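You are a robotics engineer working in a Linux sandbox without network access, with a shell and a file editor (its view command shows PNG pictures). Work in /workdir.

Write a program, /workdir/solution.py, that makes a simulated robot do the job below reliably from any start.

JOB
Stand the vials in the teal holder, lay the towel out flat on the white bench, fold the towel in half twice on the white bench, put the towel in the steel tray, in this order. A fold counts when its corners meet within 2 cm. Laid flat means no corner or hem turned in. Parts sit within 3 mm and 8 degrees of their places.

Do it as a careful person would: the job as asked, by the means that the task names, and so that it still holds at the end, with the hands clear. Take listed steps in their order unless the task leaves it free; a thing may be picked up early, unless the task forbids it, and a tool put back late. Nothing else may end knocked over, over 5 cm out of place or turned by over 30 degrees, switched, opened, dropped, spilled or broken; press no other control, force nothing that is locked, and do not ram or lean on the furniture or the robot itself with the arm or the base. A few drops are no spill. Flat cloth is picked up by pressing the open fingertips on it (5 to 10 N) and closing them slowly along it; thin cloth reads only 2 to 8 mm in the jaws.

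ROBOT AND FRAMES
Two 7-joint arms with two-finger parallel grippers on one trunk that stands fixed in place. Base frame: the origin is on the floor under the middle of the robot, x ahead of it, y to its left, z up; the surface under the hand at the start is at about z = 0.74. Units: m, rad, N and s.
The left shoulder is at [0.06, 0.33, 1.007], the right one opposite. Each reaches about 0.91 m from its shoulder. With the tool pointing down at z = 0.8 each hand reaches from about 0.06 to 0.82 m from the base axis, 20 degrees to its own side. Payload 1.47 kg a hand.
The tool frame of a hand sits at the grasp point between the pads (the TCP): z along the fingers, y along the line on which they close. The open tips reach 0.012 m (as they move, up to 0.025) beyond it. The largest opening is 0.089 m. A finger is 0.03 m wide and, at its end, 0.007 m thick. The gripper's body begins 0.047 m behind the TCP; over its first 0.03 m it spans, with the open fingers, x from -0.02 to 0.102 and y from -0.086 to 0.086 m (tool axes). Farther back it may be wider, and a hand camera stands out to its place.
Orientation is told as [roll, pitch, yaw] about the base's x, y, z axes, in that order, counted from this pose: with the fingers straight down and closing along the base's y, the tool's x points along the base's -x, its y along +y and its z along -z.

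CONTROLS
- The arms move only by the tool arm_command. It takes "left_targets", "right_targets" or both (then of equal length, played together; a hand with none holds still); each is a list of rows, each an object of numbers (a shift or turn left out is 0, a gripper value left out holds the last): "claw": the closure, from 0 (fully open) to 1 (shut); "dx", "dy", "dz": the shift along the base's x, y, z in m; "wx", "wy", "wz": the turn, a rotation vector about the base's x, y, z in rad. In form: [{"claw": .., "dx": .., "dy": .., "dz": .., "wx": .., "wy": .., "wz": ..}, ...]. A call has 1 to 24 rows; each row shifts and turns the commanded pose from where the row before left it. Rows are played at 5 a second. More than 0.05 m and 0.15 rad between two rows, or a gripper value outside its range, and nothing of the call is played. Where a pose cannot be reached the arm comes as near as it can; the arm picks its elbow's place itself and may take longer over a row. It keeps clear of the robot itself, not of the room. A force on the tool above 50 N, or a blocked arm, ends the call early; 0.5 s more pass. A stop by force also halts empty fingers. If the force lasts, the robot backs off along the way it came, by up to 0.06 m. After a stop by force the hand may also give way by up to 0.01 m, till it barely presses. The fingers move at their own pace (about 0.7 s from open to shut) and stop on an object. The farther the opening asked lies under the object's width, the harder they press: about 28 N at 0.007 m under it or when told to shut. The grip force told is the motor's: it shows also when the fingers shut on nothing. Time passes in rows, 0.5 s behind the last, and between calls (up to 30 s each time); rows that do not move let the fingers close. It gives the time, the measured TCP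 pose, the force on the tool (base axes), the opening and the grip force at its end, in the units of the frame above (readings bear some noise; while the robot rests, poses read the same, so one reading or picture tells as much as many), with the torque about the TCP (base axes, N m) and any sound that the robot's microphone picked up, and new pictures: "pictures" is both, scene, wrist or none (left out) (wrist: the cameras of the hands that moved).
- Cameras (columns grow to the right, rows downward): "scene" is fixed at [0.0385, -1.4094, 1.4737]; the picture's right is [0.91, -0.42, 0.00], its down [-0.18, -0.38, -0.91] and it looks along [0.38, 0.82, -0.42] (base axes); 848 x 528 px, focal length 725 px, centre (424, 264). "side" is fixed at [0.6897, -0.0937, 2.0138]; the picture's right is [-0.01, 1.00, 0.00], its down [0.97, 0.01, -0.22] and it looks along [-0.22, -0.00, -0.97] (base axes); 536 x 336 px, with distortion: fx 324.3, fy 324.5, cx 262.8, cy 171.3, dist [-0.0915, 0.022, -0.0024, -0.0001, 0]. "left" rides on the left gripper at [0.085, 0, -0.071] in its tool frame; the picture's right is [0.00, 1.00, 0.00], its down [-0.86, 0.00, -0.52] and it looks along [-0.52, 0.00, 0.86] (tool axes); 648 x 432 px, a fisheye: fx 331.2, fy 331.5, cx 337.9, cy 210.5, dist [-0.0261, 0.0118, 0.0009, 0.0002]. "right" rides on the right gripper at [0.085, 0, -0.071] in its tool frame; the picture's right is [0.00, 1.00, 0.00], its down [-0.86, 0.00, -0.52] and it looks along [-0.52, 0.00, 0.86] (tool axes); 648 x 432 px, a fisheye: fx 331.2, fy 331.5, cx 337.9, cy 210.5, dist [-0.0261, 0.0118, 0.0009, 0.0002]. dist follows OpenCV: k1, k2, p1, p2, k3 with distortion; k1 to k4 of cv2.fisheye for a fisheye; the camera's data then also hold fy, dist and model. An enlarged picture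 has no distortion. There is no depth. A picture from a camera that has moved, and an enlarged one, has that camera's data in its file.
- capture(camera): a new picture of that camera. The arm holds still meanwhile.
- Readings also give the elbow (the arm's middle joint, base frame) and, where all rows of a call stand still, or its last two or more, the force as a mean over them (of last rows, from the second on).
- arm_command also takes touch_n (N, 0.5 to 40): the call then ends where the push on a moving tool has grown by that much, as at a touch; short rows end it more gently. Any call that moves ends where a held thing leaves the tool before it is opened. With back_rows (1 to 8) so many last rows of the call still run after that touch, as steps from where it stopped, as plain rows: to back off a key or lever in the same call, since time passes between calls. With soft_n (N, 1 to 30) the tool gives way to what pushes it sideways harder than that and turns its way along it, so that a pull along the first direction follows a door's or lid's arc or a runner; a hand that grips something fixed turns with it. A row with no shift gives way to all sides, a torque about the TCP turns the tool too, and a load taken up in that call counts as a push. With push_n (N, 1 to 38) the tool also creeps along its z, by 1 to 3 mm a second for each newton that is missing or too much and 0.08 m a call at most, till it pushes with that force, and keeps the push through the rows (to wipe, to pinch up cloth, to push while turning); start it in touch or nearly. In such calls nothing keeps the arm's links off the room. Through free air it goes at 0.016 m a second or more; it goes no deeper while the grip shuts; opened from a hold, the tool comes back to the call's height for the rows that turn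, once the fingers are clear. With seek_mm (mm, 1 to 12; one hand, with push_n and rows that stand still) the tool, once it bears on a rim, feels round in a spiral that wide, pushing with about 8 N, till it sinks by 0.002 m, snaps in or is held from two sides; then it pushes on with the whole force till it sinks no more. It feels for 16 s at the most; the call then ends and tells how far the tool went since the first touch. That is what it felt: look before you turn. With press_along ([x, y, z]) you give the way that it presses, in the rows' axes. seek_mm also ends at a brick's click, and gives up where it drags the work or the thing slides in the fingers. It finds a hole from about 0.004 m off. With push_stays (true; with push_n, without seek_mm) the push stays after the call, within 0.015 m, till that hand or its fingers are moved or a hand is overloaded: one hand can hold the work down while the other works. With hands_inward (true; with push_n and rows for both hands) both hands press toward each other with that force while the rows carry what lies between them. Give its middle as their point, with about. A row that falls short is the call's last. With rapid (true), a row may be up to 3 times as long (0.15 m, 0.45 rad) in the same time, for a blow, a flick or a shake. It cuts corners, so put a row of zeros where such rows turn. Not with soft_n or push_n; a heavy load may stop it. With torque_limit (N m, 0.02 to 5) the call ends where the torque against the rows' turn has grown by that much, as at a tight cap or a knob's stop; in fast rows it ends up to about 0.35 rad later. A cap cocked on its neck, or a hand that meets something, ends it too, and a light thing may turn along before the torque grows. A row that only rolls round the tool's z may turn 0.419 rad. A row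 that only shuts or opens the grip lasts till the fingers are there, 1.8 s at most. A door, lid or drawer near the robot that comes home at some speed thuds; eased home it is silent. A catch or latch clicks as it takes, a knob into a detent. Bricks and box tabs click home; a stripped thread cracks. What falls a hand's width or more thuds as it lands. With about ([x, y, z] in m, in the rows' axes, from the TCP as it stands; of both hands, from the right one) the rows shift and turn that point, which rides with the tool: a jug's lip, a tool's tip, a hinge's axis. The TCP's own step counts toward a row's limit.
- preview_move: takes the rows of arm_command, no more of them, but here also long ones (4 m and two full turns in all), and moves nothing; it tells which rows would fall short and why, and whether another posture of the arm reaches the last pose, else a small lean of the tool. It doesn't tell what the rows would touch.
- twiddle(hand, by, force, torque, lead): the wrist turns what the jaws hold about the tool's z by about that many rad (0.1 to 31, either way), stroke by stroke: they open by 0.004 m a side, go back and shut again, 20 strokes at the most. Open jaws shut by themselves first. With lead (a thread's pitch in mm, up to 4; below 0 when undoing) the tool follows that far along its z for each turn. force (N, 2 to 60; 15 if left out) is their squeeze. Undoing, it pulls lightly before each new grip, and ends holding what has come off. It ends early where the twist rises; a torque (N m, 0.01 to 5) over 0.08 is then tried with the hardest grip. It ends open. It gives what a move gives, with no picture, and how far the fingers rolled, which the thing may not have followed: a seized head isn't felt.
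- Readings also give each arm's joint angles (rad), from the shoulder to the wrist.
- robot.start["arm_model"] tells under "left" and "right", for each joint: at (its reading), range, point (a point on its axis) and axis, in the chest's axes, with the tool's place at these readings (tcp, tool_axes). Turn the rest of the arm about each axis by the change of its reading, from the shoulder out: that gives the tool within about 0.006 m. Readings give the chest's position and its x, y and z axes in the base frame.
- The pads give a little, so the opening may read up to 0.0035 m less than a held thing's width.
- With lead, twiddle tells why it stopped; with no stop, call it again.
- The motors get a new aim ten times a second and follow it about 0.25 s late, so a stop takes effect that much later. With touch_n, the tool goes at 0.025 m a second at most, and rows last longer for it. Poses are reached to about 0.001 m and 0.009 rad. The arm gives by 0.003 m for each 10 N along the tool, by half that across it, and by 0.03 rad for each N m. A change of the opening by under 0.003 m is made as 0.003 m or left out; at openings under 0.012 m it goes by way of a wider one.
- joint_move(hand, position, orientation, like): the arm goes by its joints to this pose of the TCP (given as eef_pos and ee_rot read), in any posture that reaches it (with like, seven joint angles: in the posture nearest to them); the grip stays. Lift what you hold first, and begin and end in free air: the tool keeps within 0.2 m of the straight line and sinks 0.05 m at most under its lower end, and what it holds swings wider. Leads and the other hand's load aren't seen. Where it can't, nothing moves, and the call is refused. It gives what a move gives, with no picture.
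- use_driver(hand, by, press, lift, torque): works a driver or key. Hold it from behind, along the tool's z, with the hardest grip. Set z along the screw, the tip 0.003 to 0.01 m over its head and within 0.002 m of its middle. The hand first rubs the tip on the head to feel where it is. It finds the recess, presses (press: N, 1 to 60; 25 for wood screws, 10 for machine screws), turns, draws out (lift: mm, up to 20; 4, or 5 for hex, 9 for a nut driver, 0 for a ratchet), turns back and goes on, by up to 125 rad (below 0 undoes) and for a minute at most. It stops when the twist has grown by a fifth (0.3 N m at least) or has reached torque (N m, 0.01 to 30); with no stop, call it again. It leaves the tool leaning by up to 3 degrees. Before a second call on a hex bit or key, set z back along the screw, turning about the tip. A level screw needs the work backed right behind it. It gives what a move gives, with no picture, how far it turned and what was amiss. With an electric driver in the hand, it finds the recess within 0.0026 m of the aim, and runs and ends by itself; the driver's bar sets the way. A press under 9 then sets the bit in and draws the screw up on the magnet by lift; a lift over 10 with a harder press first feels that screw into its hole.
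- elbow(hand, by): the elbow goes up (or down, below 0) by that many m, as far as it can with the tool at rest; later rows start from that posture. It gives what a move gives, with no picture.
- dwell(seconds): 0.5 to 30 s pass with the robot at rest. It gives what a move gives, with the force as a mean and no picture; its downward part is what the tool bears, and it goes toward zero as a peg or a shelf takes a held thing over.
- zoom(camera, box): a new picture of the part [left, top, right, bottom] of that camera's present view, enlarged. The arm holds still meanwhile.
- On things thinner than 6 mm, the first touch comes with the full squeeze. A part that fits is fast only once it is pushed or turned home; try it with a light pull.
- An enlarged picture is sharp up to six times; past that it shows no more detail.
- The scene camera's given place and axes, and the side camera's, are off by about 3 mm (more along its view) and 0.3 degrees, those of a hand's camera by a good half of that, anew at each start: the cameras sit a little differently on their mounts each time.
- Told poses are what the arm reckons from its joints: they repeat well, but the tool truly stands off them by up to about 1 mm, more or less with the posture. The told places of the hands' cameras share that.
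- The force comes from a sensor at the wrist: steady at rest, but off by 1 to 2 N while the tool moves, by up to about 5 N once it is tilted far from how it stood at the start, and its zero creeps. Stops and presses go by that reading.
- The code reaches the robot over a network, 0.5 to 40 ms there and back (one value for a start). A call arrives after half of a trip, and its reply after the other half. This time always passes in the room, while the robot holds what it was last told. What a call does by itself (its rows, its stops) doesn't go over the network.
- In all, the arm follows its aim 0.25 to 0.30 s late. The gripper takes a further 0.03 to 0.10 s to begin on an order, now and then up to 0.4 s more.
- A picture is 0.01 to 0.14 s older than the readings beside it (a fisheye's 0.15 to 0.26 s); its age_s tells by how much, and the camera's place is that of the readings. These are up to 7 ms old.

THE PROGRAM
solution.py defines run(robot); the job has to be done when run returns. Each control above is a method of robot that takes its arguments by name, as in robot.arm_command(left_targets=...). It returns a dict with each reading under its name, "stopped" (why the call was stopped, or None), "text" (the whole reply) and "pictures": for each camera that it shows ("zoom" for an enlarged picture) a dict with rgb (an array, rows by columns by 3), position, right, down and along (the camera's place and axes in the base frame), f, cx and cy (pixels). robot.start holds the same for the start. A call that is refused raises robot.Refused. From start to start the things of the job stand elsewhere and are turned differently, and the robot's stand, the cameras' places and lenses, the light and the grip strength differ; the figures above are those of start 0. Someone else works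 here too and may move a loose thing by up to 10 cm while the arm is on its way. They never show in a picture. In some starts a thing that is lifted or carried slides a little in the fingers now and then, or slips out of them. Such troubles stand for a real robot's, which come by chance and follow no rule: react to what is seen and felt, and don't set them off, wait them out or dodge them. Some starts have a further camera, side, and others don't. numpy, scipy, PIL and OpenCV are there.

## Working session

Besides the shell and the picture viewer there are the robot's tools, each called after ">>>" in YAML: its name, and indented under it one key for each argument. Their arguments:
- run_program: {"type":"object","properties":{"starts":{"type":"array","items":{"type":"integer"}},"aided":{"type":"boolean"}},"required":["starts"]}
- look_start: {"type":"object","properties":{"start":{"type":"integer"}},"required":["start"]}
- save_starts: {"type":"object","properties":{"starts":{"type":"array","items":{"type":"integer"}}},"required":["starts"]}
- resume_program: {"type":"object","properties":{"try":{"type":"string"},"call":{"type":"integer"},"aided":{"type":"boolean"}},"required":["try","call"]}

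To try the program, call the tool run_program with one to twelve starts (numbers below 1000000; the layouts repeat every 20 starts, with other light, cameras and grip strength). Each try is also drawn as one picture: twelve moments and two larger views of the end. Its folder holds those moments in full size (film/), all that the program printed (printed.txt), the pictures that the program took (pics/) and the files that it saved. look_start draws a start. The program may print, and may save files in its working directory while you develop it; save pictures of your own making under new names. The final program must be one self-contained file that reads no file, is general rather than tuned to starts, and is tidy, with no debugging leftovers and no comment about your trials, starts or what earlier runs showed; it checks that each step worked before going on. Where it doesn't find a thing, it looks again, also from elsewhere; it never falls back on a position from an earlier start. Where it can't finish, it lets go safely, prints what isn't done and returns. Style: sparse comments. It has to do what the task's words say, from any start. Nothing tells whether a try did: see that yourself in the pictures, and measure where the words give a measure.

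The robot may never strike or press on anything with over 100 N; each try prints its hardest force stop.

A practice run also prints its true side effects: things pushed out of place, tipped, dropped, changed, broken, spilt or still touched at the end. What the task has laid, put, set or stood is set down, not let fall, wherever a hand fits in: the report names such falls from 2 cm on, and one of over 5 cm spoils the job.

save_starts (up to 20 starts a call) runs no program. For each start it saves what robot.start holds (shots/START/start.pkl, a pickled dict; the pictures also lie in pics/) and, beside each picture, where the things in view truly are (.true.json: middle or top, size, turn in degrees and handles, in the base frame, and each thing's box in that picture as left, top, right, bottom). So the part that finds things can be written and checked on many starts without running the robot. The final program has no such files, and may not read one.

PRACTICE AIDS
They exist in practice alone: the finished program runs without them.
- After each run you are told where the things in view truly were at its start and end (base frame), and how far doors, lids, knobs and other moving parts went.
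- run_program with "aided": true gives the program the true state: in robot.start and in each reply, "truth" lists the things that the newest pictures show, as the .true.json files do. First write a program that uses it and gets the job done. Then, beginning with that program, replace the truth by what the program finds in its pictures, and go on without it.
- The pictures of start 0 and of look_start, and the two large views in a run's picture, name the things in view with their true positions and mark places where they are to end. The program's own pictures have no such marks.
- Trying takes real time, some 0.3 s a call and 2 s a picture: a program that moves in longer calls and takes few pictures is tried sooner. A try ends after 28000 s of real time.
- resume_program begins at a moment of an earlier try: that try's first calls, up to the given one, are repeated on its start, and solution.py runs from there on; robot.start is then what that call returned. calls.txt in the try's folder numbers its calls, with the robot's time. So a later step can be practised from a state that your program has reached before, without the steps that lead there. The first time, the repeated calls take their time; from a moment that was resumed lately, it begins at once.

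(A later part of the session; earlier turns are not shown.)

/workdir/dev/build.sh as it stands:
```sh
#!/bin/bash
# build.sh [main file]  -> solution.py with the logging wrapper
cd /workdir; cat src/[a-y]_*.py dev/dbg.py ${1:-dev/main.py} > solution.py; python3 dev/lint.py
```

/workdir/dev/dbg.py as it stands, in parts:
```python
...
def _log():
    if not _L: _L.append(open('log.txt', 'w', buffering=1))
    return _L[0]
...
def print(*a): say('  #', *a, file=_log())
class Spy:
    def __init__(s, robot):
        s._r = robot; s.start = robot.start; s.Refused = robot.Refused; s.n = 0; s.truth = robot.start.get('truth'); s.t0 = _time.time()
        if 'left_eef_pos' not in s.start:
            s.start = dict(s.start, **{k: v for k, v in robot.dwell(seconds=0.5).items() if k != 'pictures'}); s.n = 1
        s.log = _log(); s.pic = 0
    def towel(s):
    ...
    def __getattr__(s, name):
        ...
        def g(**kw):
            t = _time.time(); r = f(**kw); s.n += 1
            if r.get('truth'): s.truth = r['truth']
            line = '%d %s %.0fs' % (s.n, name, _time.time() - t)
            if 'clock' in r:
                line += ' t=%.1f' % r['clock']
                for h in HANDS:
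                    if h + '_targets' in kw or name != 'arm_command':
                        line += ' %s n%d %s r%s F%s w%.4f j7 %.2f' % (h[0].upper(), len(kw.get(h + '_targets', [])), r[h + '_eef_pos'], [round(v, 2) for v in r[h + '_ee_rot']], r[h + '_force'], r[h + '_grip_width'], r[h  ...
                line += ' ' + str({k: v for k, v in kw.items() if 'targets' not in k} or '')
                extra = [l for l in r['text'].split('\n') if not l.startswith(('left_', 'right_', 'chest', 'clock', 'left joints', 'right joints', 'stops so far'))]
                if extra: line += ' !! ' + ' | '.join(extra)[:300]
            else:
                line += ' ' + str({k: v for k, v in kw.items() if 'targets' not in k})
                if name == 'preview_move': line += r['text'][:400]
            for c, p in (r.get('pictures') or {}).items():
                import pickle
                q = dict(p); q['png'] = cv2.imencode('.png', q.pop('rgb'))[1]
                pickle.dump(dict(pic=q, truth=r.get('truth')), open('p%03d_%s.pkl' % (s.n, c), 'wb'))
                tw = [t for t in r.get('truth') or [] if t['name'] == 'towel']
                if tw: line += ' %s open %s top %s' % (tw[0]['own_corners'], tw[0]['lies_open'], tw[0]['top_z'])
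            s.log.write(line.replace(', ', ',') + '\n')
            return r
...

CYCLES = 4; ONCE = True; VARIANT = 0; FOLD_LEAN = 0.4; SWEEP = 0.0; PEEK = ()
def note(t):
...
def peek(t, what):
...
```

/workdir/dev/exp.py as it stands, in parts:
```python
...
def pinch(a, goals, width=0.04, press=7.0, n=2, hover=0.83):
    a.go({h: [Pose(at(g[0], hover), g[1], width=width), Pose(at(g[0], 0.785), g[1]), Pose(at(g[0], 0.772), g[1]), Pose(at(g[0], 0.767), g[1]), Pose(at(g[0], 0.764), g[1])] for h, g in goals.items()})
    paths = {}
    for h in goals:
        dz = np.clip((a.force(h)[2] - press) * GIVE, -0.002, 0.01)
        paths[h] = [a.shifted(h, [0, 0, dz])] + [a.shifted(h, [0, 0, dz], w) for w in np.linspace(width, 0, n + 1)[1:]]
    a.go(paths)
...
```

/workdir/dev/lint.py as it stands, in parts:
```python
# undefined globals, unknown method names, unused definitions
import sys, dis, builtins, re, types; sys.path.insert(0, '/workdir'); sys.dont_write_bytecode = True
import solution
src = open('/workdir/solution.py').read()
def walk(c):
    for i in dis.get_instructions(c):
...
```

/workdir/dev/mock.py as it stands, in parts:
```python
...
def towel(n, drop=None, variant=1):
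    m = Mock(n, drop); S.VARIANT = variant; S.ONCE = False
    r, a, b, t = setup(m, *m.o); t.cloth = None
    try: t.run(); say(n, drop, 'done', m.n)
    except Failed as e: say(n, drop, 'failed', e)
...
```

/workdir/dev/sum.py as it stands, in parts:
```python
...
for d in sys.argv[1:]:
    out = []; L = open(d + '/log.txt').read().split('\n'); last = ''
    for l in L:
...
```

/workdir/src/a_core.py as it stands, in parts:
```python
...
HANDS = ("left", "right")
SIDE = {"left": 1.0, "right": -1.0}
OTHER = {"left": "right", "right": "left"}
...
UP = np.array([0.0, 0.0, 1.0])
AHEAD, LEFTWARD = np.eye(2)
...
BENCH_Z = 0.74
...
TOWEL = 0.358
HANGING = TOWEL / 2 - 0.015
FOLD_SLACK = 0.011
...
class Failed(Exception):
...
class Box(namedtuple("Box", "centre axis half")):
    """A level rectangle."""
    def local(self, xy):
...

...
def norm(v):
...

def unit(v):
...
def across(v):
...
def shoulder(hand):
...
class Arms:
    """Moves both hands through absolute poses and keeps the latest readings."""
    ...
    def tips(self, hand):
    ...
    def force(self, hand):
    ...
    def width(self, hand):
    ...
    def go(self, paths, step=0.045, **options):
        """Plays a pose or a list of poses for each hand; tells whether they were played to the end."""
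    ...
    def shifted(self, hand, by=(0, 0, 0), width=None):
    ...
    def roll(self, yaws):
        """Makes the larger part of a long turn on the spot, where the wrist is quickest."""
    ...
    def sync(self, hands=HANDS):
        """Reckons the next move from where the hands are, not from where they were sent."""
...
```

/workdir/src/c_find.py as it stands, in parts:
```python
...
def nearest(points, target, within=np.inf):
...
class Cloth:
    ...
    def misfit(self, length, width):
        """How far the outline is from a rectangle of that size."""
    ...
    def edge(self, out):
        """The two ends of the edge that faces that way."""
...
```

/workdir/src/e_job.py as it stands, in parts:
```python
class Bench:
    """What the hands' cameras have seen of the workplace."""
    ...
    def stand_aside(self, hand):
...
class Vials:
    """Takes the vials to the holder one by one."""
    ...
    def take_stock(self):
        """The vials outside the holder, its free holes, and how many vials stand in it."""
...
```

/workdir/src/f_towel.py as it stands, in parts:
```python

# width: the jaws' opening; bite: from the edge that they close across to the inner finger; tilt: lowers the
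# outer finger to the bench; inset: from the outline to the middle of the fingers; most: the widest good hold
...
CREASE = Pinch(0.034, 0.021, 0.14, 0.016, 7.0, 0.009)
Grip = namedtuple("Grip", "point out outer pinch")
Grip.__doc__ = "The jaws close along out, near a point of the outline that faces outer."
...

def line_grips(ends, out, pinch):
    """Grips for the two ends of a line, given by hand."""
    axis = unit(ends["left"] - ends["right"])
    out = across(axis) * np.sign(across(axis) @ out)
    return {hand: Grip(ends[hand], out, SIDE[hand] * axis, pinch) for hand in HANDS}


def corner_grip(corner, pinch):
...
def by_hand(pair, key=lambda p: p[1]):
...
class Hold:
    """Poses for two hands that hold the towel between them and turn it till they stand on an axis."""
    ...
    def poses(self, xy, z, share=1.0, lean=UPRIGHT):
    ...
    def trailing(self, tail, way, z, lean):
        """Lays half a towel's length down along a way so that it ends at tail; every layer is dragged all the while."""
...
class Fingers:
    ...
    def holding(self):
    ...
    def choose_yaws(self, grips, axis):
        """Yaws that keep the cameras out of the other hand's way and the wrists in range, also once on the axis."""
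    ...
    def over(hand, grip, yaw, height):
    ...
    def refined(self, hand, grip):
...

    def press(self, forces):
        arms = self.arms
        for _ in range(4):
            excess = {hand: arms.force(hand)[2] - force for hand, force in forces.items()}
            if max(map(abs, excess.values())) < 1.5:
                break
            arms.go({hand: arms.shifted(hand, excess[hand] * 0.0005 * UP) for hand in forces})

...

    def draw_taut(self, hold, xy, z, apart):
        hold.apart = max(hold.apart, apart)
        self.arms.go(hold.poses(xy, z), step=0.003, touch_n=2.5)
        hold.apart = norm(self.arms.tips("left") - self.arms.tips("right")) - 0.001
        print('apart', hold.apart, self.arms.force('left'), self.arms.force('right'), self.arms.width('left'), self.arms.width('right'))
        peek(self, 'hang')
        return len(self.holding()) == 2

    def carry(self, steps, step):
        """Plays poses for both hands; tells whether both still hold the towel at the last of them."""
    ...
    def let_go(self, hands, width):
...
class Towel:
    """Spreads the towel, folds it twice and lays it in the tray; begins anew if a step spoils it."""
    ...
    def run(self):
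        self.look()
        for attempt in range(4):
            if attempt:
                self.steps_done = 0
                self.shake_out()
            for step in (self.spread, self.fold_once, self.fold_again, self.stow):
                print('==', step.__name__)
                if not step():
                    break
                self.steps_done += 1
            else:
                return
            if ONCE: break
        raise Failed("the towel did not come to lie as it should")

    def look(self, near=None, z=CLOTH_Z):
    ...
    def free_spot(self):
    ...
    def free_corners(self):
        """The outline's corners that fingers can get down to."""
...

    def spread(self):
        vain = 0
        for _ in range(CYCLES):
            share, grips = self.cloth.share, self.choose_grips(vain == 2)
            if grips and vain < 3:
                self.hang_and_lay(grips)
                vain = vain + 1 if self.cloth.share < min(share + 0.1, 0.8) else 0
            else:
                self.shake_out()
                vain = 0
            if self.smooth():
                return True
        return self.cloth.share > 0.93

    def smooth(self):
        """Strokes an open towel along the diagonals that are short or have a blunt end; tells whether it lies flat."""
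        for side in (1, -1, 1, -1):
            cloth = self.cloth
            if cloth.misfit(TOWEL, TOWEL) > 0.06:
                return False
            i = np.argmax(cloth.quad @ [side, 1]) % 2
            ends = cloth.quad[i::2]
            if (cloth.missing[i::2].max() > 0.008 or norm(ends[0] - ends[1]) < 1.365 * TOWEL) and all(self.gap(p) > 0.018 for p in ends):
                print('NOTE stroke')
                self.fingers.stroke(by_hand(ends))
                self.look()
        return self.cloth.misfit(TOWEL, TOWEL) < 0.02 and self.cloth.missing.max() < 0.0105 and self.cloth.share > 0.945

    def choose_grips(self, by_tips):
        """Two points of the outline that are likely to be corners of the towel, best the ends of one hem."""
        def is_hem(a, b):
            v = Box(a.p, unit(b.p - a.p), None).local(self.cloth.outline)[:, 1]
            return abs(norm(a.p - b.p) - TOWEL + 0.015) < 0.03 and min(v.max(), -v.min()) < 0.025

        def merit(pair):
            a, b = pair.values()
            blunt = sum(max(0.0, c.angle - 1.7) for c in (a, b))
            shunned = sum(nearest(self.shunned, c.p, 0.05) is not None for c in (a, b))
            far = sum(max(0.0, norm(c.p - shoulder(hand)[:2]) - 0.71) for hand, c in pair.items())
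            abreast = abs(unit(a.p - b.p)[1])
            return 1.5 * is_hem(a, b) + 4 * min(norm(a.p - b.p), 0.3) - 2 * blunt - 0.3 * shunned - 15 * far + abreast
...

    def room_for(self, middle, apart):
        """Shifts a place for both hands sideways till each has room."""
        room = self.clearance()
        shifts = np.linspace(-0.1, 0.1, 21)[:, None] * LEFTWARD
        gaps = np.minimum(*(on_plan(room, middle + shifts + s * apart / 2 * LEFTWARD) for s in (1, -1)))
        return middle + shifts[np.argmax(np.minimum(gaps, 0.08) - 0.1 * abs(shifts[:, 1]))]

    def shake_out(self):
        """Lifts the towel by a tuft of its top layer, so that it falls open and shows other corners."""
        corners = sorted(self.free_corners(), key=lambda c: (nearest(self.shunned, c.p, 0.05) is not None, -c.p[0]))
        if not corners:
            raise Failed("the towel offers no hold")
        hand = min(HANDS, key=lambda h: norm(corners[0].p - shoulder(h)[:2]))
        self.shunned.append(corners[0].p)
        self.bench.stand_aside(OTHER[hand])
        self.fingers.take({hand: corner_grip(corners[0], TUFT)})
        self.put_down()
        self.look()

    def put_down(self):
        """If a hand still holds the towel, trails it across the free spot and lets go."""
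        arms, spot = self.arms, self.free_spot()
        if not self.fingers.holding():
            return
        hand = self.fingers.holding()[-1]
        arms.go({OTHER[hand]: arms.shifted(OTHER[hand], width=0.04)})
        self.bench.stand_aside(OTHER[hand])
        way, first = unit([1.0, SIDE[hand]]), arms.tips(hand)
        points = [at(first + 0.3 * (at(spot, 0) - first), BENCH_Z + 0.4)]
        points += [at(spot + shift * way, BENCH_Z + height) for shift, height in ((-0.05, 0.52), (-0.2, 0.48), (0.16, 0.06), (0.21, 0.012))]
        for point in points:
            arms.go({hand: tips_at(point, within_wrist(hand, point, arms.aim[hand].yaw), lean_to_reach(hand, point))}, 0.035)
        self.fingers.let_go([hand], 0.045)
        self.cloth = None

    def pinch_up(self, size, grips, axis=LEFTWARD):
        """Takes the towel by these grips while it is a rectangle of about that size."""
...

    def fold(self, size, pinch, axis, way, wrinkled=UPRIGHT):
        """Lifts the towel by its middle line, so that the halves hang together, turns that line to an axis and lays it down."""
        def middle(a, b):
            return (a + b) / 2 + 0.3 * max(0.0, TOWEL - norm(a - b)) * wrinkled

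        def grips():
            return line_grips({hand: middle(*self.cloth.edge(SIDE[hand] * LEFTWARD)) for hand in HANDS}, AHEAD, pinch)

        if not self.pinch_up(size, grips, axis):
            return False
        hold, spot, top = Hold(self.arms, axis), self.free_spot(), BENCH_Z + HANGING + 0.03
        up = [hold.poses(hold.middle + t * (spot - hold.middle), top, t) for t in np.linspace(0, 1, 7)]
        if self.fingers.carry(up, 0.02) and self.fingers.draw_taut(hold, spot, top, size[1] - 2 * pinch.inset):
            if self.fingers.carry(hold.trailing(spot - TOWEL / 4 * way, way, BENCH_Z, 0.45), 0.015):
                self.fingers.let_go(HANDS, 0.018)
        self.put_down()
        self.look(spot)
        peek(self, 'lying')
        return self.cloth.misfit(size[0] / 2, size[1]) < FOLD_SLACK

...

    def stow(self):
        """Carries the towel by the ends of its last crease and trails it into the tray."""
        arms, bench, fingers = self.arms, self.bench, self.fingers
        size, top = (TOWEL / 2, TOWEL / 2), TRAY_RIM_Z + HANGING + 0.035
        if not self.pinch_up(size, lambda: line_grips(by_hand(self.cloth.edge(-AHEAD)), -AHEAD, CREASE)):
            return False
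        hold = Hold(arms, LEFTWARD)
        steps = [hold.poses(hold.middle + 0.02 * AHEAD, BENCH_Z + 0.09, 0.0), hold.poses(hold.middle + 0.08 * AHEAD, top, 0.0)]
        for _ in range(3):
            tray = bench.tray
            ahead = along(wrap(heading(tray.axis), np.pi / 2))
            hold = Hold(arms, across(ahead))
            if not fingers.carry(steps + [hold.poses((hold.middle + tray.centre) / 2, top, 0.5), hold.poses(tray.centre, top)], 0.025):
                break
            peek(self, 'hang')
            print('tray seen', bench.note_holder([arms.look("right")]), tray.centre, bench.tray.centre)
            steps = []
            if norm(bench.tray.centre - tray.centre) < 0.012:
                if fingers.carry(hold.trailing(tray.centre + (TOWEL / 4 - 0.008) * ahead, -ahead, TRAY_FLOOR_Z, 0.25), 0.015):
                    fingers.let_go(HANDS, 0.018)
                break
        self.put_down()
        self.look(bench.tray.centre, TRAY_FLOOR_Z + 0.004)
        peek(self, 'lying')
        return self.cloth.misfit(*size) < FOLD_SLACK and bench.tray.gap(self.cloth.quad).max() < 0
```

```bash
cd /workdir && cat > dev/packs.py <<'E'
# packs.py dirs : outline measures against true corner offsets for folded states (order: bottom-outer, bottom-inner, top-inner, top-outer)
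import sys, re, os, numpy as np
for d in sys.argv[1:]:
    stage = '?'; last = None; w = ''; order = np.arange(4); flat = None; held = None
    try: L = open(d + '/log.txt').read().split('\n')
    except OSError: continue
    for l in L:
        l = l.strip()[2:].strip()
        if l.startswith('=='): stage = l[3:]
        elif l.startswith('widths'): w = ','.join('%.1f' % (1000 * x) for x in eval(l[7:]))
        elif l.startswith('cloth'): last = l
        elif l.startswith('TRUE'):
            c = np.array(eval(re.search(r'\[\[.*?\]\]', l)[0])) * 1000; dd = eval(l.split(' d ')[1])
            if stage == 'spread' and c[:, 2].max() > 1000: held = c[:, 2] > np.sort(c[:, 2])[1]
            if not last: continue
            m = re.search(r'ragged (\S+) sides \[(.*?)\] missing \[(.*?)\]', last); last = None
            if not m: continue
            s = np.array(m[2].split(), float) * 1000; ms = np.array(m[3].split(), float) * 1000
            if stage == 'fold_once' and held is not None:
                far = c[:, 0] > c[:, 0].mean(); order = np.argsort(np.where(far, 2 + held, 1 - held))
            if stage not in os.environ.get('ST', 'fold_again stow') or s.max() > (400 if stage == 'fold_once' else 230): continue
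            c = c[order]
            print(d.split('/')[-1].replace('_start', ':'), stage[-5:], 'w', w, 'sides', s.round().astype(int), 'rag %d' % (1000 * float(m[1])), 'miss %d' % ms.max(), 'D', dd[:2] if stage == 'fold_once' else dd[5],
                  str(np.array([c[0] - c[1], c[3] - c[2]]).round().astype(int).tolist() if stage == 'fold_once' else (c - np.r_[c[:, :2].mean(0), c[:, 2].min()]).round().astype(int).T.tolist()).replace(' ', ''))
E
python3 dev/packs.py runs/02[6-8]_* | grep -v stow; ST=fold_once python3 dev/packs.py runs/02[78]_*
```

```text
026:125 again w 4.1,3.6 sides [188 187 185 179] rag 9 miss 12 D 45 [[9,-31,7,14],[6,2,-8,2],[0,0,1,2]]
026:127 again w 4.0,3.6 sides [181 180 187 181] rag 4 miss 10 D 40 [[10,-28,6,12],[1,0,-6,4],[0,0,0,2]]
026:131 again w 5.2,4.0 sides [177 172 189 186] rag 4 miss 9 D 26 [[4,-8,5,0],[8,11,-12,-6],[5,0,0,5]]
026:148 again w 3.9,5.6 sides [180 177 184 181] rag 2 miss 12 D 22 [[8,-13,-1,7],[5,-2,-7,3],[0,0,3,3]]
027:160 again w 4.8,5.3 sides [185 184 182 179] rag 2 miss 8 D 14 [[-8,4,5,0],[0,0,2,-1],[2,0,7,11]]
027:162 again w 11.2,3.6 sides [174 166 185 183] rag 8 miss 9 D 103 [[-16,-32,14,34],[42,-16,-56,30],[0,0,0,0]]
027:164 again w 3.7,4.7 sides [180 182 184 183] rag 2 miss 8 D 13 [[-7,4,5,-1],[-2,2,0,-1],[0,1,3,6]]
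028:200 again w 4.7,3.1 sides [179 183 184 181] rag 5 miss 6 D 11 [[-4,2,5,-4],[4,-2,2,-4],[0,0,2,4]]
028:205 again w 4.7,4.7 sides [182 184 180 184] rag 2 miss 6 D 19 [[-8,1,4,4],[2,2,-2,-2],[0,1,8,14]]
028:207 again w 2.7,2.7 sides [176 179 213 178] rag 16 miss 11 D 133 [[0,-42,16,26],[56,-70,-24,39],[7,0,13,0]]
028:211 again w 3.8,4.5 sides [181 179 185 179] rag 2 miss 7 D 14 [[-7,3,4,1],[-5,4,-1,3],[3,0,5,8]]
028:219 again w 3.6,5.7 sides [179 182 188 184] rag 2 miss 7 D 16 [[-8,1,5,3],[-4,0,3,2],[0,0,5,7]]
028:223 again w 4.8,4.4 sides [180 181 184 177] rag 2 miss 7 D 17 [[-9,1,3,4],[-4,0,0,3],[0,5,8,8]]
028:228 again w 2.3,4.9 sides [180 169 207 188] rag 30 miss 24 D 93 [[2,-34,5,27],[22,-29,-35,41],[0,0,0,3]]
027:160 _once w 2.9,2.9 sides [349 178 364 178] rag 3 miss 7 D [4, 6] [[-4,0,-1],[-5,-2,3]]
027:161 _once w 2.9,2.9 sides [358 182 360 180] rag 3 miss 4 D [5, 8] [[5,0,1],[2,-1,8]]
027:162 _once w 2.4,2.8 sides [364 173 352 171] rag 3 miss 7 D [7, 8] [[7,2,4],[7,2,1]]
027:164 _once w 2.8,2.8 sides [361 184 350 174] rag 2 miss 5 D [5, 8] [[-4,2,1],[-7,0,3]]
027:175 _once w 2.4,2.9 sides [352 181 358 183] rag 2 miss 5 D [7, 8] [[-1,0,8],[-2,0,7]]
027:188 _once w 2.8,2.8 sides [353 181 369 179] rag 3 miss 11 D [5, 6] [[-2,6,0],[-4,-3,0]]
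028:200 _once w 2.7,2.7 sides [361 177 357 177] rag 2 miss 5 D [3, 9] [[-1,3,0],[-8,-4,2]]
028:202 _once w 2.9,2.9 sides [361 142 372 186] rag 6 miss 9 D [16, 32] [[16,3,1],[17,27,0]]
028:205 _once w 2.9,2.9 sides [357 180 358 181] rag 2 miss 6 D [4, 8] [[4,2,0],[3,-1,7]]
028:206 _once w 2.7,2.4 sides [354 186 364 139] rag 7 miss 9 D [8, 34] [[-13,31,1],[-7,3,-1]]
028:207 _once w 3.2,2.5 sides [361 174 358 173] rag 2 miss 4 D [4, 11] [[0,10,-4],[4,1,1]]
028:211 _once w 2.9,2.9 sides [358 176 362 170] rag 2 miss 5 D [2, 7] [[2,-7,0],[-2,-1,1]]
028:219 _once w 2.9,2.3 sides [360 180 358 178] rag 3 miss 3 D [2, 5] [[-4,-1,2],[-1,-2,0]]
028:223 _once w 2.9,2.9 sides [361 174 358 173] rag 2 miss 4 D [2, 10] [[-3,-1,9],[-2,-1,1]]
028:228 _once w 2.9,2.9 sides [357 181 359 176] rag 2 miss 3 D [5, 6] [[4,1,5],[2,0,5]]
```

```bash
cd /workdir && for d in runs/028_*; do echo -n "${d#*start} "; grep -h "# spot" $d/log.txt | tail -1; done; cat > /tmp/e.py <<'E'
import re
p='/workdir/src/f_towel.py'; s=open(p).read()
def rep(a,b,cnt=1):
    global s
    assert s.count(a)>=1,(a[:60]); s=s.replace(a,b,cnt)
def between(a,b,new):
    global s
    i=s.index(a); j=s.index(b,i); s=s[:i]+new+s[j:]
between("# width: the jaws'", "Grip = namedtuple", '''# width: the jaws' opening; bite: from the edge that they close across to the inner finger; tilt: lowers the outer
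# finger to the bench; inset: from the outline to the middle of the fingers; least, most: the reading of a good hold
Pinch = namedtuple("Pinch", "width bite tilt inset press least most")
TIP = Pinch(0.04, 0.0, 0.0, 0.016, 6.5, 0.0009, 0.012)
TUFT = Pinch(0.032, 0.0, 0.0, 0.05, 6.5, 0.0009, 0.012)
HEM = Pinch(0.036, 0.032, 0.02, 0.013, 8.0, 0.0009, 0.012)
RIDGE = Pinch(0.04, 0.0, 0.0, 0.013, 8.0, 0.0009, 0.0075)
DOUBLE_RIDGE = Pinch(0.046, 0.0, 0.0, 0.016, 10.0, 0.0033, 0.0075)
CREASE = Pinch(0.034, 0.021, 0.14, 0.016, 7.0, 0.0033, 0.009)
''')
rep('''def line_grips(''','''def deeper(grip, holding):
    """The grip for another try; jaws that already hold a ridge only gather a little more."""
    if holding and not grip.pinch.bite:
        return grip._replace(pinch=grip.pinch._replace(width=0.022))
    return grip._replace(point=grip.point - 0.005 * (grip.outer + bool(grip.pinch.bite) * grip.out))


def line_grips(''')
between("    def press(self, forces):", "    def draw_taut(", '''    def close(self, grips):
        """Presses the open fingertips on the cloth and closes them slowly along it."""
        arms = self.arms
        for _ in range(4):
            excess = {hand: arms.force(hand)[2] - grip.pinch.press for hand, grip in grips.items()}
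            if max(map(abs, excess.values())) < 1.5:
                break
            arms.go({hand: arms.shifted(hand, excess[hand] * 0.0005 * UP) for hand in grips})
        for share in (0.62, 0.32, 0.0, 0.0):
            if arms.go({hand: arms.shifted(hand, width=share * grip.pinch.width) for hand, grip in grips.items()}) and not share:
                break

    def lift(self, hands, height):
        arms = self.arms
        arms.sync(hands)
        arms.go({hand: arms.shifted(hand, (BENCH_Z + height - arms.tips(hand)[2]) * UP) for hand in hands}, step=0.01)

    def take(self, grips, axis=LEFTWARD):
        """Pinches the towel after a close look and lifts it a little; a hand with a poor hold tries again."""
        arms, hands = self.arms, list(grips)
        yaws = self.choose_yaws(grips, axis)

        def descend(*heights):
            return arms.go({hand: [self.over(hand, grip, yaws[hand], h) for h in heights] for hand, grip in grips.items()})

        arms.roll(yaws)
        if not descend(0.14, 0.085, 0.085):
            return False
        grips = {hand: self.refined(hand, grip) for hand, grip in grips.items()}
        arms.sync(hands)
        if not all(grips.values()) or not descend(0.05, 0.02, 0.009, 0.004, -0.0007):
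            return False
        for last in (False, False, True):
            self.close(grips)
            self.lift(hands, 0.035)
            peek(self, 'lifted'); print('widths', [arms.width(h) for h in hands])
            grips = {hand: deeper(grip, hand in self.holding()) for hand, grip in grips.items()
                     if not grip.pinch.least < arms.width(hand) < grip.pinch.most}
            if self.holding() == hands and (last or not grips):
                return True
            self.lift(hands, 0.008)
            if last or not grips or not descend(0.008, 0.008, 0.004, -0.0007):
                break
        self.let_go(hands, 0.03)
        return False

''')
between("    def spread(self):", "    def room_for(", '''    def spread(self):
        vain = 0
        for _ in range(CYCLES):
            share, corners = self.cloth.share, self.choose_corners()
            if corners and vain < 2:
                self.hang_and_lay(corners)
                vain = vain + 1 if self.cloth.share < min(share + 0.1, 0.8) else 0
            else:
                self.shake_out()
                vain = 0
            if self.lies_flat(0.945 if share < 0.9 else 0.93):
                return True
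        return False

    def lies_flat(self, share):
        return self.cloth.misfit(TOWEL, TOWEL) < 0.025 and self.cloth.missing.max() < 0.0105 and self.cloth.share > share

    def is_hem(self, a, b):
        v = Box(a.p, unit(b.p - a.p), None).local(self.cloth.outline)[:, 1]
        return 0.7 < norm(a.p - b.p) / TOWEL < 1.05 and min(v.max(), -v.min()) < 0.025

    def choose_corners(self):
        """Two points of the outline that are likely to be corners of the towel, best the ends of one hem."""
        def merit(pair):
            a, b = pair.values()
            blunt = sum(max(0.0, c.angle - 1.7) for c in (a, b))
            shunned = sum(nearest(self.shunned, c.p, 0.05) is not None for c in (a, b))
            far = sum(max(0.0, norm(c.p - shoulder(hand)[:2]) - 0.71) for hand, c in pair.items())
            abreast = abs(unit(a.p - b.p)[1])
            return 1.5 * self.is_hem(a, b) + 6 * min(norm(a.p - b.p), 0.34) - 2 * blunt - 0.3 * shunned - 15 * far + abreast

        print('corners', [(c.p.round(3).tolist(), round(c.angle, 2)) for c in self.cloth.corners()])
        pairs = [by_hand(pair, lambda c: c.p[1]) for pair in itertools.combinations(self.free_corners(), 2)
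                 if norm(pair[0].p - pair[1].p) > 0.2]
        return max(pairs, key=merit, default=None)

    def hang_and_lay(self, corners):
        """Hangs the towel between the hands, draws it taut and trails it out on the bench."""
        arms, fingers, spot = self.arms, self.fingers, self.free_spot()
        ends, hem = {hand: c.p for hand, c in corners.items()}, self.is_hem(*corners.values())
        print('spot', spot, 'pair', ends, hem); print('NOTE', 'hem' if hem else 'diag')
        inward = self.cloth.outline.mean(0) - ends["left"]
        grips = {hand: grip if hem and 1.3 < corners[hand].angle < 1.85 else corner_grip(corners[hand], TIP)
                 for hand, grip in line_grips(ends, -inward, HEM).items()}
        self.shunned = list(ends.values())
        if not fingers.take(grips):
            return self.look()
        hold = Hold(arms, LEFTWARD)
        way = AHEAD * np.sign(inward @ across(ends["left"] - ends["right"])) if hem else AHEAD
        top, start = BENCH_Z + TOWEL + 0.005, spot - (TOWEL / 2 + 0.03) * way
        up = [hold.poses(hold.middle, BENCH_Z + 0.06, 0.0), hold.poses((hold.middle + spot) / 2, BENCH_Z + 0.24, 0.5),
              hold.poses(spot - 0.05 * AHEAD, top)]
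        if fingers.carry(up, 0.035) and fingers.draw_taut(hold, spot - 0.05 * AHEAD, top, TOWEL - 0.022 if hem else 0.43):
            end = spot + (TOWEL / 2 - 0.02) * way if hold.apart < TOWEL else self.room_for(spot + 0.13 * way, hold.apart)
            knots = ((0.0, top - BENCH_Z), (0.4, 0.2), (0.8, 0.05), (0.93, 0.018), (1.0, 0.006))
            if fingers.carry([hold.poses(start + t * (end - start), BENCH_Z + height) for t, height in knots], 0.03):
                self.shunned = [arms.tips(hand)[:2] for hand in HANDS]
                self.held_hem = way
                fingers.let_go(HANDS, 0.045)
        self.put_down()
        self.look(spot)

''')
between("    def shake_out(self):", "    def put_down(", '''    def shake_out(self):
        """Lifts the towel by a tuft of its top layer, so that it falls open and shows other corners."""
        def cost(choice):
            hand, corner = choice
            return abs(corner.angle - np.pi / 2) + 3 * abs(norm(corner.p - shoulder(hand)[:2]) - 0.58)

        print('NOTE shake')
        choices = [(min(HANDS, key=lambda hand: norm(c.p - shoulder(hand)[:2])), c) for c in self.free_corners()]
        if not choices:
            raise Failed("the towel offers no hold")
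        hand, corner = min(choices, key=cost)
        self.bench.stand_aside(OTHER[hand])
        self.fingers.take({hand: corner_grip(corner, TUFT)})
        self.put_down()
        self.look()

''')
rep('''        self.fingers.let_go([hand], 0.045)
        self.cloth = None''','''        self.cloth, self.shunned = None, [arms.tips(hand)[:2]]
        self.fingers.let_go([hand], 0.045)''')
between("    def fold(self, size", "    def stow(", '''    def fold(self, size, pinch, spot, axis, way, bias):
        """Lifts the towel by its middle line, so that the halves hang together, turns that line to an axis and lays it down."""
        def grips():
            return line_grips({hand: np.mean(self.cloth.edge(SIDE[hand] * LEFTWARD), 0) + bias * AHEAD for hand in HANDS}, AHEAD, pinch)

        if not self.pinch_up(size, grips, axis):
            return False
        hold, top = Hold(self.arms, axis), BENCH_Z + HANGING + 0.03
        up = [hold.poses(hold.middle + t * (spot - hold.middle), top, t) for t in np.linspace(0, 1, 7)]
        if self.fingers.carry(up, 0.02) and self.fingers.draw_taut(hold, spot, top, size[1] - 2 * pinch.inset):
            if self.fingers.carry(hold.trailing(spot - TOWEL / 4 * way, way, BENCH_Z, 0.45), 0.015):
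                self.fingers.let_go(HANDS, 0.018)
        self.put_down()
        self.look(spot)
        peek(self, 'lying')
        return self.cloth.misfit(size[0] / 2, size[1]) < FOLD_SLACK

    def fold_once(self):
        """A hem that was held keeps a curl and would tuck under if it led, so it is made to trail."""
        spot = self.free_spot()
        side = 1.0 if spot[1] > -0.02 else -1.0
        way = side * across(self.held_hem)
        spot = spot + np.clip(0.02 * side + 0.025 * way[1] - spot[1], -0.07, 0.07) * LEFTWARD
        return self.fold((TOWEL, TOWEL), RIDGE, spot, side * AHEAD, way, 0.0)

    def fold_again(self):
        """The half that comes to lie below goes the longer way round the crease, so it gets a little more."""
        return self.fold((TOWEL, TOWEL / 2), DOUBLE_RIDGE, self.free_spot(), LEFTWARD, -AHEAD, 0.002)

''')
rep('''                if not step():
                    break''','''                if not step() or (not attempt and VARIANT == self.steps_done):
                    break''')
open(p,'w').write(s)
E
python3 /tmp/e.py
cat > dev/main_towel.py <<'E'

def run(robot):
    global DOUBLE_RIDGE, PEEK, VARIANT, FOLD_SLACK, CYCLES, ONCE
    PEEK = ('hang',); CYCLES = 8; ONCE = False
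    np.set_printoptions(precision=4, suppress=True, legacy='1.25')
    h = int(np.asarray(robot.start['pictures']['scene']['rgb'], np.int64).sum())
    VARIANT = h % 6 + 1; wide = h // 6 % 2; FOLD_SLACK = 0.02
    if wide: DOUBLE_RIDGE = DOUBLE_RIDGE._replace(width=.053)
    r = Spy(robot); a = Arms(r); b = Bench(a); r.limit = 2400
    print('VARIANT', VARIANT, 'wide', wide)
    try:
        v = Vials(a, b); v.take_stock()
        Towel(a, b).run()
        print('DONE')
    except Failed as e:
        print('FAILED', e)
    except Exception:
        import traceback; print('FAILED crash', traceback.format_exc())
    print('real', _time.time() - r.t0)
E
python3 - <<'E'
p='/workdir/dev/dbg.py'; s=open(p).read()
s=s.replace("s.log = _log(); s.pic = 0","s.log = _log(); s.pic = 0; s.limit = 1e9")
s=s.replace("            t = _time.time(); r = f(**kw)","            if _time.time() - s.t0 > s.limit: raise Failed('dev time limit')\n            t = _time.time(); r = f(**kw)")
s=s.replace("VARIANT = 0;","VARIANT = 9;")
open(p,'w').write(s)
p='/workdir/dev/mock.py'; s=open(p).read()
s=s.replace("S.VARIANT = variant;","S.VARIANT = 9;")
open(p,'w').write(s)
E
dev/build.sh dev/main_towel.py && python3 dev/mock.py
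```

```text
200   # spot [0.5 0. ]
201   # spot [0.5   0.038]
202   # spot [0.502 0.034]
204   # spot [ 0.5   -0.076]
205   # spot [0.5 0. ]
206   # spot [0.544 0.   ]
207   # spot [0.504 0.04 ]
211   # spot [ 0.548 -0.036]
215   # spot [ 0.544 -0.036]
219   # spot [0.54  0.084]
223   # spot [0.504 0.052]
228   # spot [0.502 0.   ]
UNKNOWN attr LOOKOUTS
0 None done 80
11 None done 80
4 None done 79
19 10 done 106
1 60 done 164
```

>>> run_program:
  starts: [240,241,242,244,245,246,247,251,255,259,263,268]
  aided: true

```text
start 240: the program ran to its end; ended at 532 s after 321 calls; force stops 0; side effects: ac towel is still touched; picture: runs/029_start240/film.png
truly, at the start (base frame, m): spore vial middle [0.261, 0.24, 0.774], turned -90.0 degrees; spore vial middle [0.261, 0.195, 0.774], turned -90.0 degrees; spore vial middle [0.261, 0.15, 0.774], turned -90.0 degrees; towel middle [0.473, 0.19, 0.761], its own corners [[0.473, 0.168, 0.741], [0.423, 0.067, 0.75], [0.546, 0.221, 0.741], [0.496, 0.336, 0.741]], 24% lying open; white bench top [0.543, -0.105, 0.74], turned -90.0 degrees; tray top [0.427, -0.415, 0.744], turned -90.0 degrees; steel tray middle [0.409, -0.415, 0.76], turned -90.0 degrees; measuring flask middle [0.809, 0.295, 0.845], turned -80.0 degrees
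truly, at the end (base frame, m): spore vial middle [0.261, 0.24, 0.774], turned -90.0 degrees; spore vial middle [0.261, 0.195, 0.774], turned -90.0 degrees; spore vial middle [0.261, 0.15, 0.774], turned -90.0 degrees; towel middle [0.498, -0.022, 0.848], its own corners [[0.527, 0.004, 0.741], [0.507, 0.061, 0.781], [0.483, 0.074, 0.769], [0.466, -0.008, 0.741]], 8% lying open; white bench top [0.543, -0.105, 0.74], turned -90.0 degrees; tray top [0.427, -0.415, 0.744], turned -90.0 degrees; measuring flask middle [0.809, 0.295, 0.845], turned -80.0 degrees; steel tray middle [0.409, -0.415, 0.76], turned -90.0 degrees

start 241: the program ran to its end; ended at 546 s after 295 calls; force stops 0; side effects: ac towel is still touched; picture: runs/029_start241/film.png
truly, at the start (base frame, m): spore vial middle [0.261, 0.34, 0.774], turned -90.0 degrees; spore vial middle [0.261, 0.295, 0.774], turned -90.0 degrees; spore vial middle [0.261, 0.25, 0.774], turned -90.0 degrees; towel middle [0.473, 0.29, 0.761], its own corners [[0.473, 0.268, 0.741], [0.423, 0.167, 0.75], [0.546, 0.321, 0.741], [0.496, 0.436, 0.741]], 24% lying open; white bench top [0.543, -0.005, 0.74], turned -90.0 degrees; tray top [0.427, -0.315, 0.744], turned -90.0 degrees; steel tray middle [0.409, -0.315, 0.76], turned -90.0 degrees; funnel lid middle [0.274, 0.725, 0.752], turned -90.0 degrees; measuring flask middle [0.809, 0.395, 0.845], turned -80.0 degrees; guard filter middle [0.399, 0.795, 0.765], turned -90.0 degrees; measuring cylinder middle [0.809, 0.615, 0.865], turned -100.0 degrees
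truly, at the end (base frame, m): spore vial middle [0.261, 0.34, 0.774], turned -90.0 degrees; spore vial middle [0.261, 0.295, 0.774], turned -90.0 degrees; spore vial middle [0.261, 0.25, 0.774], turned -90.0 degrees; towel middle [0.439, 0.023, 1.015], its own corners [[0.434, -0.129, 1.09], [0.428, -0.009, 0.885], [0.453, 0.224, 1.125], [0.437, 0.036, 0.856]], 19% lying open; white bench top [0.543, -0.005, 0.74], turned -90.0 degrees; tray top [0.427, -0.315, 0.744], turned -90.0 degrees; steel tray middle [0.409, -0.315, 0.76], turned -90.0 degrees

start 242: the program ran to its end; ended at 533 s after 309 calls; force stops 0; side effects: ac towel is still touched; picture: runs/029_start242/film.png
truly, at the start (base frame, m): spore vial middle [0.261, 0.34, 0.774], turned -90.0 degrees; spore vial middle [0.261, 0.295, 0.774], turned -90.0 degrees; spore vial middle [0.261, 0.25, 0.774], turned -90.0 degrees; towel middle [0.473, 0.29, 0.761], its own corners [[0.473, 0.268, 0.741], [0.423, 0.167, 0.75], [0.546, 0.321, 0.741], [0.496, 0.436, 0.741]], 24% lying open; white bench top [0.543, -0.005, 0.74], turned -90.0 degrees; tray top [0.427, -0.315, 0.744], turned -90.0 degrees
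truly, at the end (base frame, m): spore vial middle [0.261, 0.34, 0.774], turned -90.0 degrees; spore vial middle [0.261, 0.295, 0.774], turned -90.0 degrees; spore vial middle [0.261, 0.25, 0.774], turned -90.0 degrees; towel middle [0.575, 0.111, 0.928], its own corners [[0.564, 0.013, 0.741], [0.649, 0.107, 0.853], [0.626, 0.169, 1.154], [0.628, 0.124, 0.85]], 11% lying open; white bench top [0.543, -0.005, 0.74], turned -90.0 degrees; tray top [0.427, -0.315, 0.744], turned -90.0 degrees

start 244: the program ran to its end; ended at 425 s after 243 calls; force stops 0; side effects: ac towel is still touched; picture: runs/029_start244/film.png
truly, at the start (base frame, m): spore vial middle [0.361, 0.24, 0.774], turned -90.0 degrees; spore vial middle [0.361, 0.195, 0.774], turned -90.0 degrees; spore vial middle [0.361, 0.15, 0.774], turned -90.0 degrees; towel middle [0.573, 0.19, 0.761], its own corners [[0.573, 0.168, 0.741], [0.523, 0.067, 0.75], [0.646, 0.221, 0.741], [0.596, 0.336, 0.741]], 24% lying open; white bench top [0.643, -0.105, 0.74], turned -90.0 degrees; tray top [0.527, -0.415, 0.744], turned -90.0 degrees; steel tray middle [0.509, -0.415, 0.76], turned -90.0 degrees
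truly, at the end (base frame, m): spore vial middle [0.361, 0.24, 0.774], turned -90.0 degrees; spore vial middle [0.361, 0.195, 0.774], turned -90.0 degrees; spore vial middle [0.361, 0.15, 0.774], turned -90.0 degrees; towel middle [0.353, -0.23, 0.99], its own corners [[0.349, -0.229, 0.906], [0.38, -0.262, 0.763], [0.369, -0.165, 0.9], [0.349, -0.186, 1.229]], 13% lying open; white bench top [0.643, -0.105, 0.74], turned -90.0 degrees; tray top [0.527, -0.415, 0.744], turned -90.0 degrees

start 245: the program ran to its end; ended at 506 s after 296 calls; force stops 0; side effects: ac towel is still touched; picture: runs/029_start245/film.png
truly, at the start (base frame, m): spore vial middle [0.261, 0.24, 0.774], turned -90.0 degrees; spore vial middle [0.261, 0.195, 0.774], turned -90.0 degrees; spore vial middle [0.261, 0.15, 0.774], turned -90.0 degrees; towel middle [0.473, 0.19, 0.761], its own corners [[0.473, 0.168, 0.741], [0.423, 0.067, 0.75], [0.546, 0.221, 0.741], [0.496, 0.336, 0.741]], 24% lying open; white bench top [0.543, -0.105, 0.74], turned -90.0 degrees; tray top [0.427, -0.415, 0.744], turned -90.0 degrees; steel tray middle [0.409, -0.415, 0.76], turned -90.0 degrees
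truly, at the end (base frame, m): spore vial middle [0.261, 0.24, 0.774], turned -90.0 degrees; spore vial middle [0.261, 0.195, 0.774], turned -90.0 degrees; spore vial middle [0.261, 0.15, 0.774], turned -90.0 degrees; towel middle [0.426, -0.424, 0.772], its own corners [[0.503, -0.514, 0.745], [0.504, -0.51, 0.745], [0.473, -0.506, 0.749], [0.509, -0.485, 0.756]], 19% lying open; white bench top [0.543, -0.105, 0.74], turned -90.0 degrees; tray top [0.427, -0.415, 0.744], turned -90.0 degrees; steel tray middle [0.409, -0.415, 0.76], turned -90.0 degrees; box of autoclave pouches middle [0.814, -0.435, 0.765], turned -87.0 degrees

start 246: the program ran to its end; ended at 497 s after 288 calls; force stops 0; side effects: none; picture: runs/029_start246/film.png
truly, at the start (base frame, m): spore vial middle [0.311, 0.24, 0.774], turned -90.0 degrees; spore vial middle [0.311, 0.195, 0.774], turned -90.0 degrees; spore vial middle [0.311, 0.15, 0.774], turned -90.0 degrees; towel middle [0.523, 0.19, 0.761], its own corners [[0.523, 0.168, 0.741], [0.473, 0.067, 0.75], [0.596, 0.221, 0.741], [0.546, 0.336, 0.741]], 24% lying open; white bench top [0.593, -0.105, 0.74], turned -90.0 degrees; tray top [0.477, -0.415, 0.744], turned -90.0 degrees; steel tray middle [0.459, -0.415, 0.76], turned -90.0 degrees
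truly, at the end (base frame, m): spore vial middle [0.311, 0.24, 0.774], turned -90.0 degrees; spore vial middle [0.311, 0.195, 0.774], turned -90.0 degrees; spore vial middle [0.311, 0.15, 0.774], turned -90.0 degrees; towel middle [0.554, -0.012, 0.743], its own corners [[0.719, -0.18, 0.757], [0.718, 0.164, 0.75], [0.366, 0.153, 0.742], [0.455, -0.154, 0.741]], 90% lying open; white bench top [0.593, -0.105, 0.74], turned -90.0 degrees; tray top [0.476, -0.414, 0.744], turned -90.0 degrees; measuring flask middle [0.859, 0.295, 0.845], turned -80.0 degrees; box of autoclave pouches middle [0.864, -0.435, 0.765], turned -87.0 degrees; steel tray middle [0.458, -0.414, 0.76], turned -90.0 degrees; measuring cylinder middle [0.859, 0.515, 0.865], turned -100.0 degrees

start 247: the program ran to its end; ended at 493 s after 287 calls; force stops 0; side effects: ac towel is still touched; picture: runs/029_start247/film.png
truly, at the start (base frame, m): spore vial middle [0.261, 0.34, 0.774], turned -90.0 degrees; spore vial middle [0.261, 0.295, 0.774], turned -90.0 degrees; spore vial middle [0.261, 0.25, 0.774], turned -90.0 degrees; towel middle [0.473, 0.29, 0.761], its own corners [[0.473, 0.268, 0.741], [0.423, 0.167, 0.75], [0.546, 0.321, 0.741], [0.496, 0.436, 0.741]], 24% lying open; white bench top [0.543, -0.005, 0.74], turned -90.0 degrees; tray top [0.427, -0.315, 0.744], turned -90.0 degrees; steel tray middle [0.409, -0.315, 0.76], turned -90.0 degrees
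truly, at the end (base frame, m): spore vial middle [0.261, 0.34, 0.774], turned -90.0 degrees; spore vial middle [0.261, 0.295, 0.774], turned -90.0 degrees; spore vial middle [0.261, 0.25, 0.774], turned -90.0 degrees; towel middle [0.485, 0.064, 0.742], its own corners [[0.341, -0.109, 0.749], [0.329, 0.215, 0.741], [0.656, 0.244, 0.741], [0.656, -0.096, 0.759]], 92% lying open; white bench top [0.543, -0.005, 0.74], turned -90.0 degrees; tray top [0.427, -0.315, 0.744], turned -90.0 degrees; steel tray middle [0.409, -0.315, 0.76], turned -90.0 degrees

start 251: the program ran to its end; ended at 200 s after 114 calls; force stops 0; side effects: none; picture: runs/029_start251/film.png
truly, at the start (base frame, m): spore vial middle [0.411, 0.29, 0.774], turned -90.0 degrees; spore vial middle [0.411, 0.245, 0.774], turned -90.0 degrees; spore vial middle [0.411, 0.2, 0.774], turned -90.0 degrees; towel middle [0.623, 0.24, 0.761], its own corners [[0.623, 0.218, 0.741], [0.573, 0.117, 0.75], [0.696, 0.271, 0.741], [0.646, 0.386, 0.741]], 24% lying open; white bench top [0.693, -0.055, 0.74], turned -90.0 degrees; tray top [0.577, -0.365, 0.744], turned -90.0 degrees
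truly, at the end (base frame, m): spore vial middle [0.411, 0.29, 0.774], turned -90.0 degrees; spore vial middle [0.411, 0.245, 0.774], turned -90.0 degrees; spore vial middle [0.411, 0.2, 0.774], turned -90.0 degrees; towel middle [0.558, -0.363, 0.749], its own corners [[0.626, -0.461, 0.753], [0.652, -0.418, 0.747], [0.65, -0.451, 0.745], [0.63, -0.433, 0.747]], 28% lying open; white bench top [0.693, -0.055, 0.74], turned -90.0 degrees; tray top [0.577, -0.365, 0.744], turned -90.0 degrees; steel tray middle [0.559, -0.365, 0.76], turned -90.0 degrees

start 255: the program ran to its end; ended at 205 s after 122 calls; force stops 0; side effects: none; picture: runs/029_start255/film.png
truly, at the start (base frame, m): spore vial middle [0.411, 0.29, 0.774], turned -90.0 degrees; spore vial middle [0.411, 0.245, 0.774], turned -90.0 degrees; spore vial middle [0.411, 0.2, 0.774], turned -90.0 degrees; towel middle [0.623, 0.24, 0.761], its own corners [[0.623, 0.218, 0.741], [0.573, 0.117, 0.75], [0.696, 0.271, 0.741], [0.646, 0.386, 0.741]], 24% lying open; white bench top [0.693, -0.055, 0.74], turned -90.0 degrees; tray top [0.577, -0.365, 0.744], turned -90.0 degrees; steel tray middle [0.559, -0.365, 0.76], turned -90.0 degrees
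truly, at the end (base frame, m): spore vial middle [0.411, 0.29, 0.774], turned -90.0 degrees; spore vial middle [0.411, 0.245, 0.774], turned -90.0 degrees; spore vial middle [0.411, 0.2, 0.774], turned -90.0 degrees; towel middle [0.57, -0.365, 0.748], its own corners [[0.658, -0.445, 0.745], [0.628, -0.471, 0.76], [0.659, -0.437, 0.751], [0.656, -0.441, 0.751]], 27% lying open; white bench top [0.693, -0.055, 0.74], turned -90.0 degrees; tray top [0.577, -0.365, 0.744], turned -90.0 degrees; steel tray middle [0.559, -0.365, 0.76], turned -90.0 degrees

start 259: the program ran to its end; ended at 445 s after 254 calls; force stops 0; side effects: ac towel is still touched; picture: runs/029_start259/film.png
truly, at the start (base frame, m): spore vial middle [0.311, 0.39, 0.774], turned -90.0 degrees; spore vial middle [0.311, 0.345, 0.774], turned -90.0 degrees; spore vial middle [0.311, 0.3, 0.774], turned -90.0 degrees; towel middle [0.523, 0.34, 0.761], its own corners [[0.523, 0.318, 0.741], [0.473, 0.217, 0.75], [0.596, 0.371, 0.741], [0.546, 0.486, 0.741]], 24% lying open; white bench top [0.593, 0.045, 0.74], turned -90.0 degrees; tray top [0.477, -0.265, 0.744], turned -90.0 degrees; steel tray middle [0.459, -0.265, 0.76], turned -90.0 degrees; funnel lid middle [0.324, 0.775, 0.752], turned -90.0 degrees; funnel lid middle [0.334, 0.86, 0.752], turned -90.0 degrees; guard filter middle [0.449, 0.845, 0.765], turned -90.0 degrees; funnel lid middle [0.324, 0.945, 0.752], turned -90.0 degrees
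truly, at the end (base frame, m): spore vial middle [0.311, 0.39, 0.774], turned -90.0 degrees; spore vial middle [0.311, 0.345, 0.774], turned -90.0 degrees; spore vial middle [0.311, 0.3, 0.774], turned -90.0 degrees; towel middle [0.537, 0.085, 0.746], its own corners [[0.673, 0.258, 0.768], [0.432, 0.205, 0.741], [0.349, -0.075, 0.753], [0.691, -0.071, 0.76]], 82% lying open; white bench top [0.593, 0.045, 0.74], turned -90.0 degrees; tray top [0.477, -0.269, 0.744], turned -89.0 degrees; measuring flask middle [0.859, 0.445, 0.845], turned -80.0 degrees; box of autoclave pouches middle [0.864, -0.285, 0.765], turned -87.0 degrees; steel tray middle [0.459, -0.269, 0.76], turned -89.0 degrees

start 263: the program ran to its end; ended at 437 s after 244 calls; force stops 0; side effects: ac towel is still touched; picture: runs/029_start263/film.png
truly, at the start (base frame, m): spore vial middle [0.261, 0.34, 0.774], turned -90.0 degrees; spore vial middle [0.261, 0.295, 0.774], turned -90.0 degrees; spore vial middle [0.261, 0.25, 0.774], turned -90.0 degrees; towel middle [0.473, 0.29, 0.761], its own corners [[0.473, 0.268, 0.741], [0.423, 0.167, 0.75], [0.546, 0.321, 0.741], [0.496, 0.436, 0.741]], 24% lying open; white bench top [0.543, -0.005, 0.74], turned -90.0 degrees; tray top [0.427, -0.315, 0.744], turned -90.0 degrees; steel tray middle [0.409, -0.315, 0.76], turned -90.0 degrees
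truly, at the end (base frame, m): spore vial middle [0.261, 0.34, 0.774], turned -90.0 degrees; spore vial middle [0.261, 0.295, 0.774], turned -90.0 degrees; spore vial middle [0.261, 0.25, 0.774], turned -90.0 degrees; towel middle [0.494, 0.034, 0.746], its own corners [[0.572, 0.12, 0.756], [0.556, 0.119, 0.757], [0.552, 0.095, 0.741], [0.573, 0.117, 0.757]], 24% lying open; white bench top [0.543, -0.005, 0.74], turned -90.0 degrees; tray top [0.427, -0.315, 0.744], turned -90.0 degrees; steel tray middle [0.409, -0.315, 0.76], turned -90.0 degrees

start 268: the program ran to its end; ended at 202 s after 111 calls; force stops 0; side effects: none; picture: runs/029_start268/film.png
truly, at the start (base frame, m): spore vial middle [0.261, 0.24, 0.774], turned -90.0 degrees; spore vial middle [0.261, 0.195, 0.774], turned -90.0 degrees; spore vial middle [0.261, 0.15, 0.774], turned -90.0 degrees; towel middle [0.473, 0.19, 0.761], its own corners [[0.473, 0.168, 0.741], [0.423, 0.067, 0.75], [0.546, 0.221, 0.741], [0.496, 0.336, 0.741]], 24% lying open; white bench top [0.543, -0.105, 0.74], turned -90.0 degrees; tray top [0.427, -0.415, 0.744], turned -90.0 degrees; measuring flask middle [0.809, 0.295, 0.845], turned -80.0 degrees; steel tray middle [0.409, -0.415, 0.76], turned -90.0 degrees
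truly, at the end (base frame, m): spore vial middle [0.261, 0.24, 0.774], turned -90.0 degrees; spore vial middle [0.261, 0.195, 0.774], turned -90.0 degrees; spore vial middle [0.261, 0.15, 0.774], turned -90.0 degrees; towel middle [0.421, -0.413, 0.748], its own corners [[0.496, -0.325, 0.751], [0.508, -0.329, 0.753], [0.512, -0.332, 0.752], [0.508, -0.331, 0.754]], 25% lying open; white bench top [0.543, -0.105, 0.74], turned -90.0 degrees; tray top [0.427, -0.415, 0.744], turned -90.0 degrees; steel tray middle [0.409, -0.415, 0.76], turned -90.0 degrees
```

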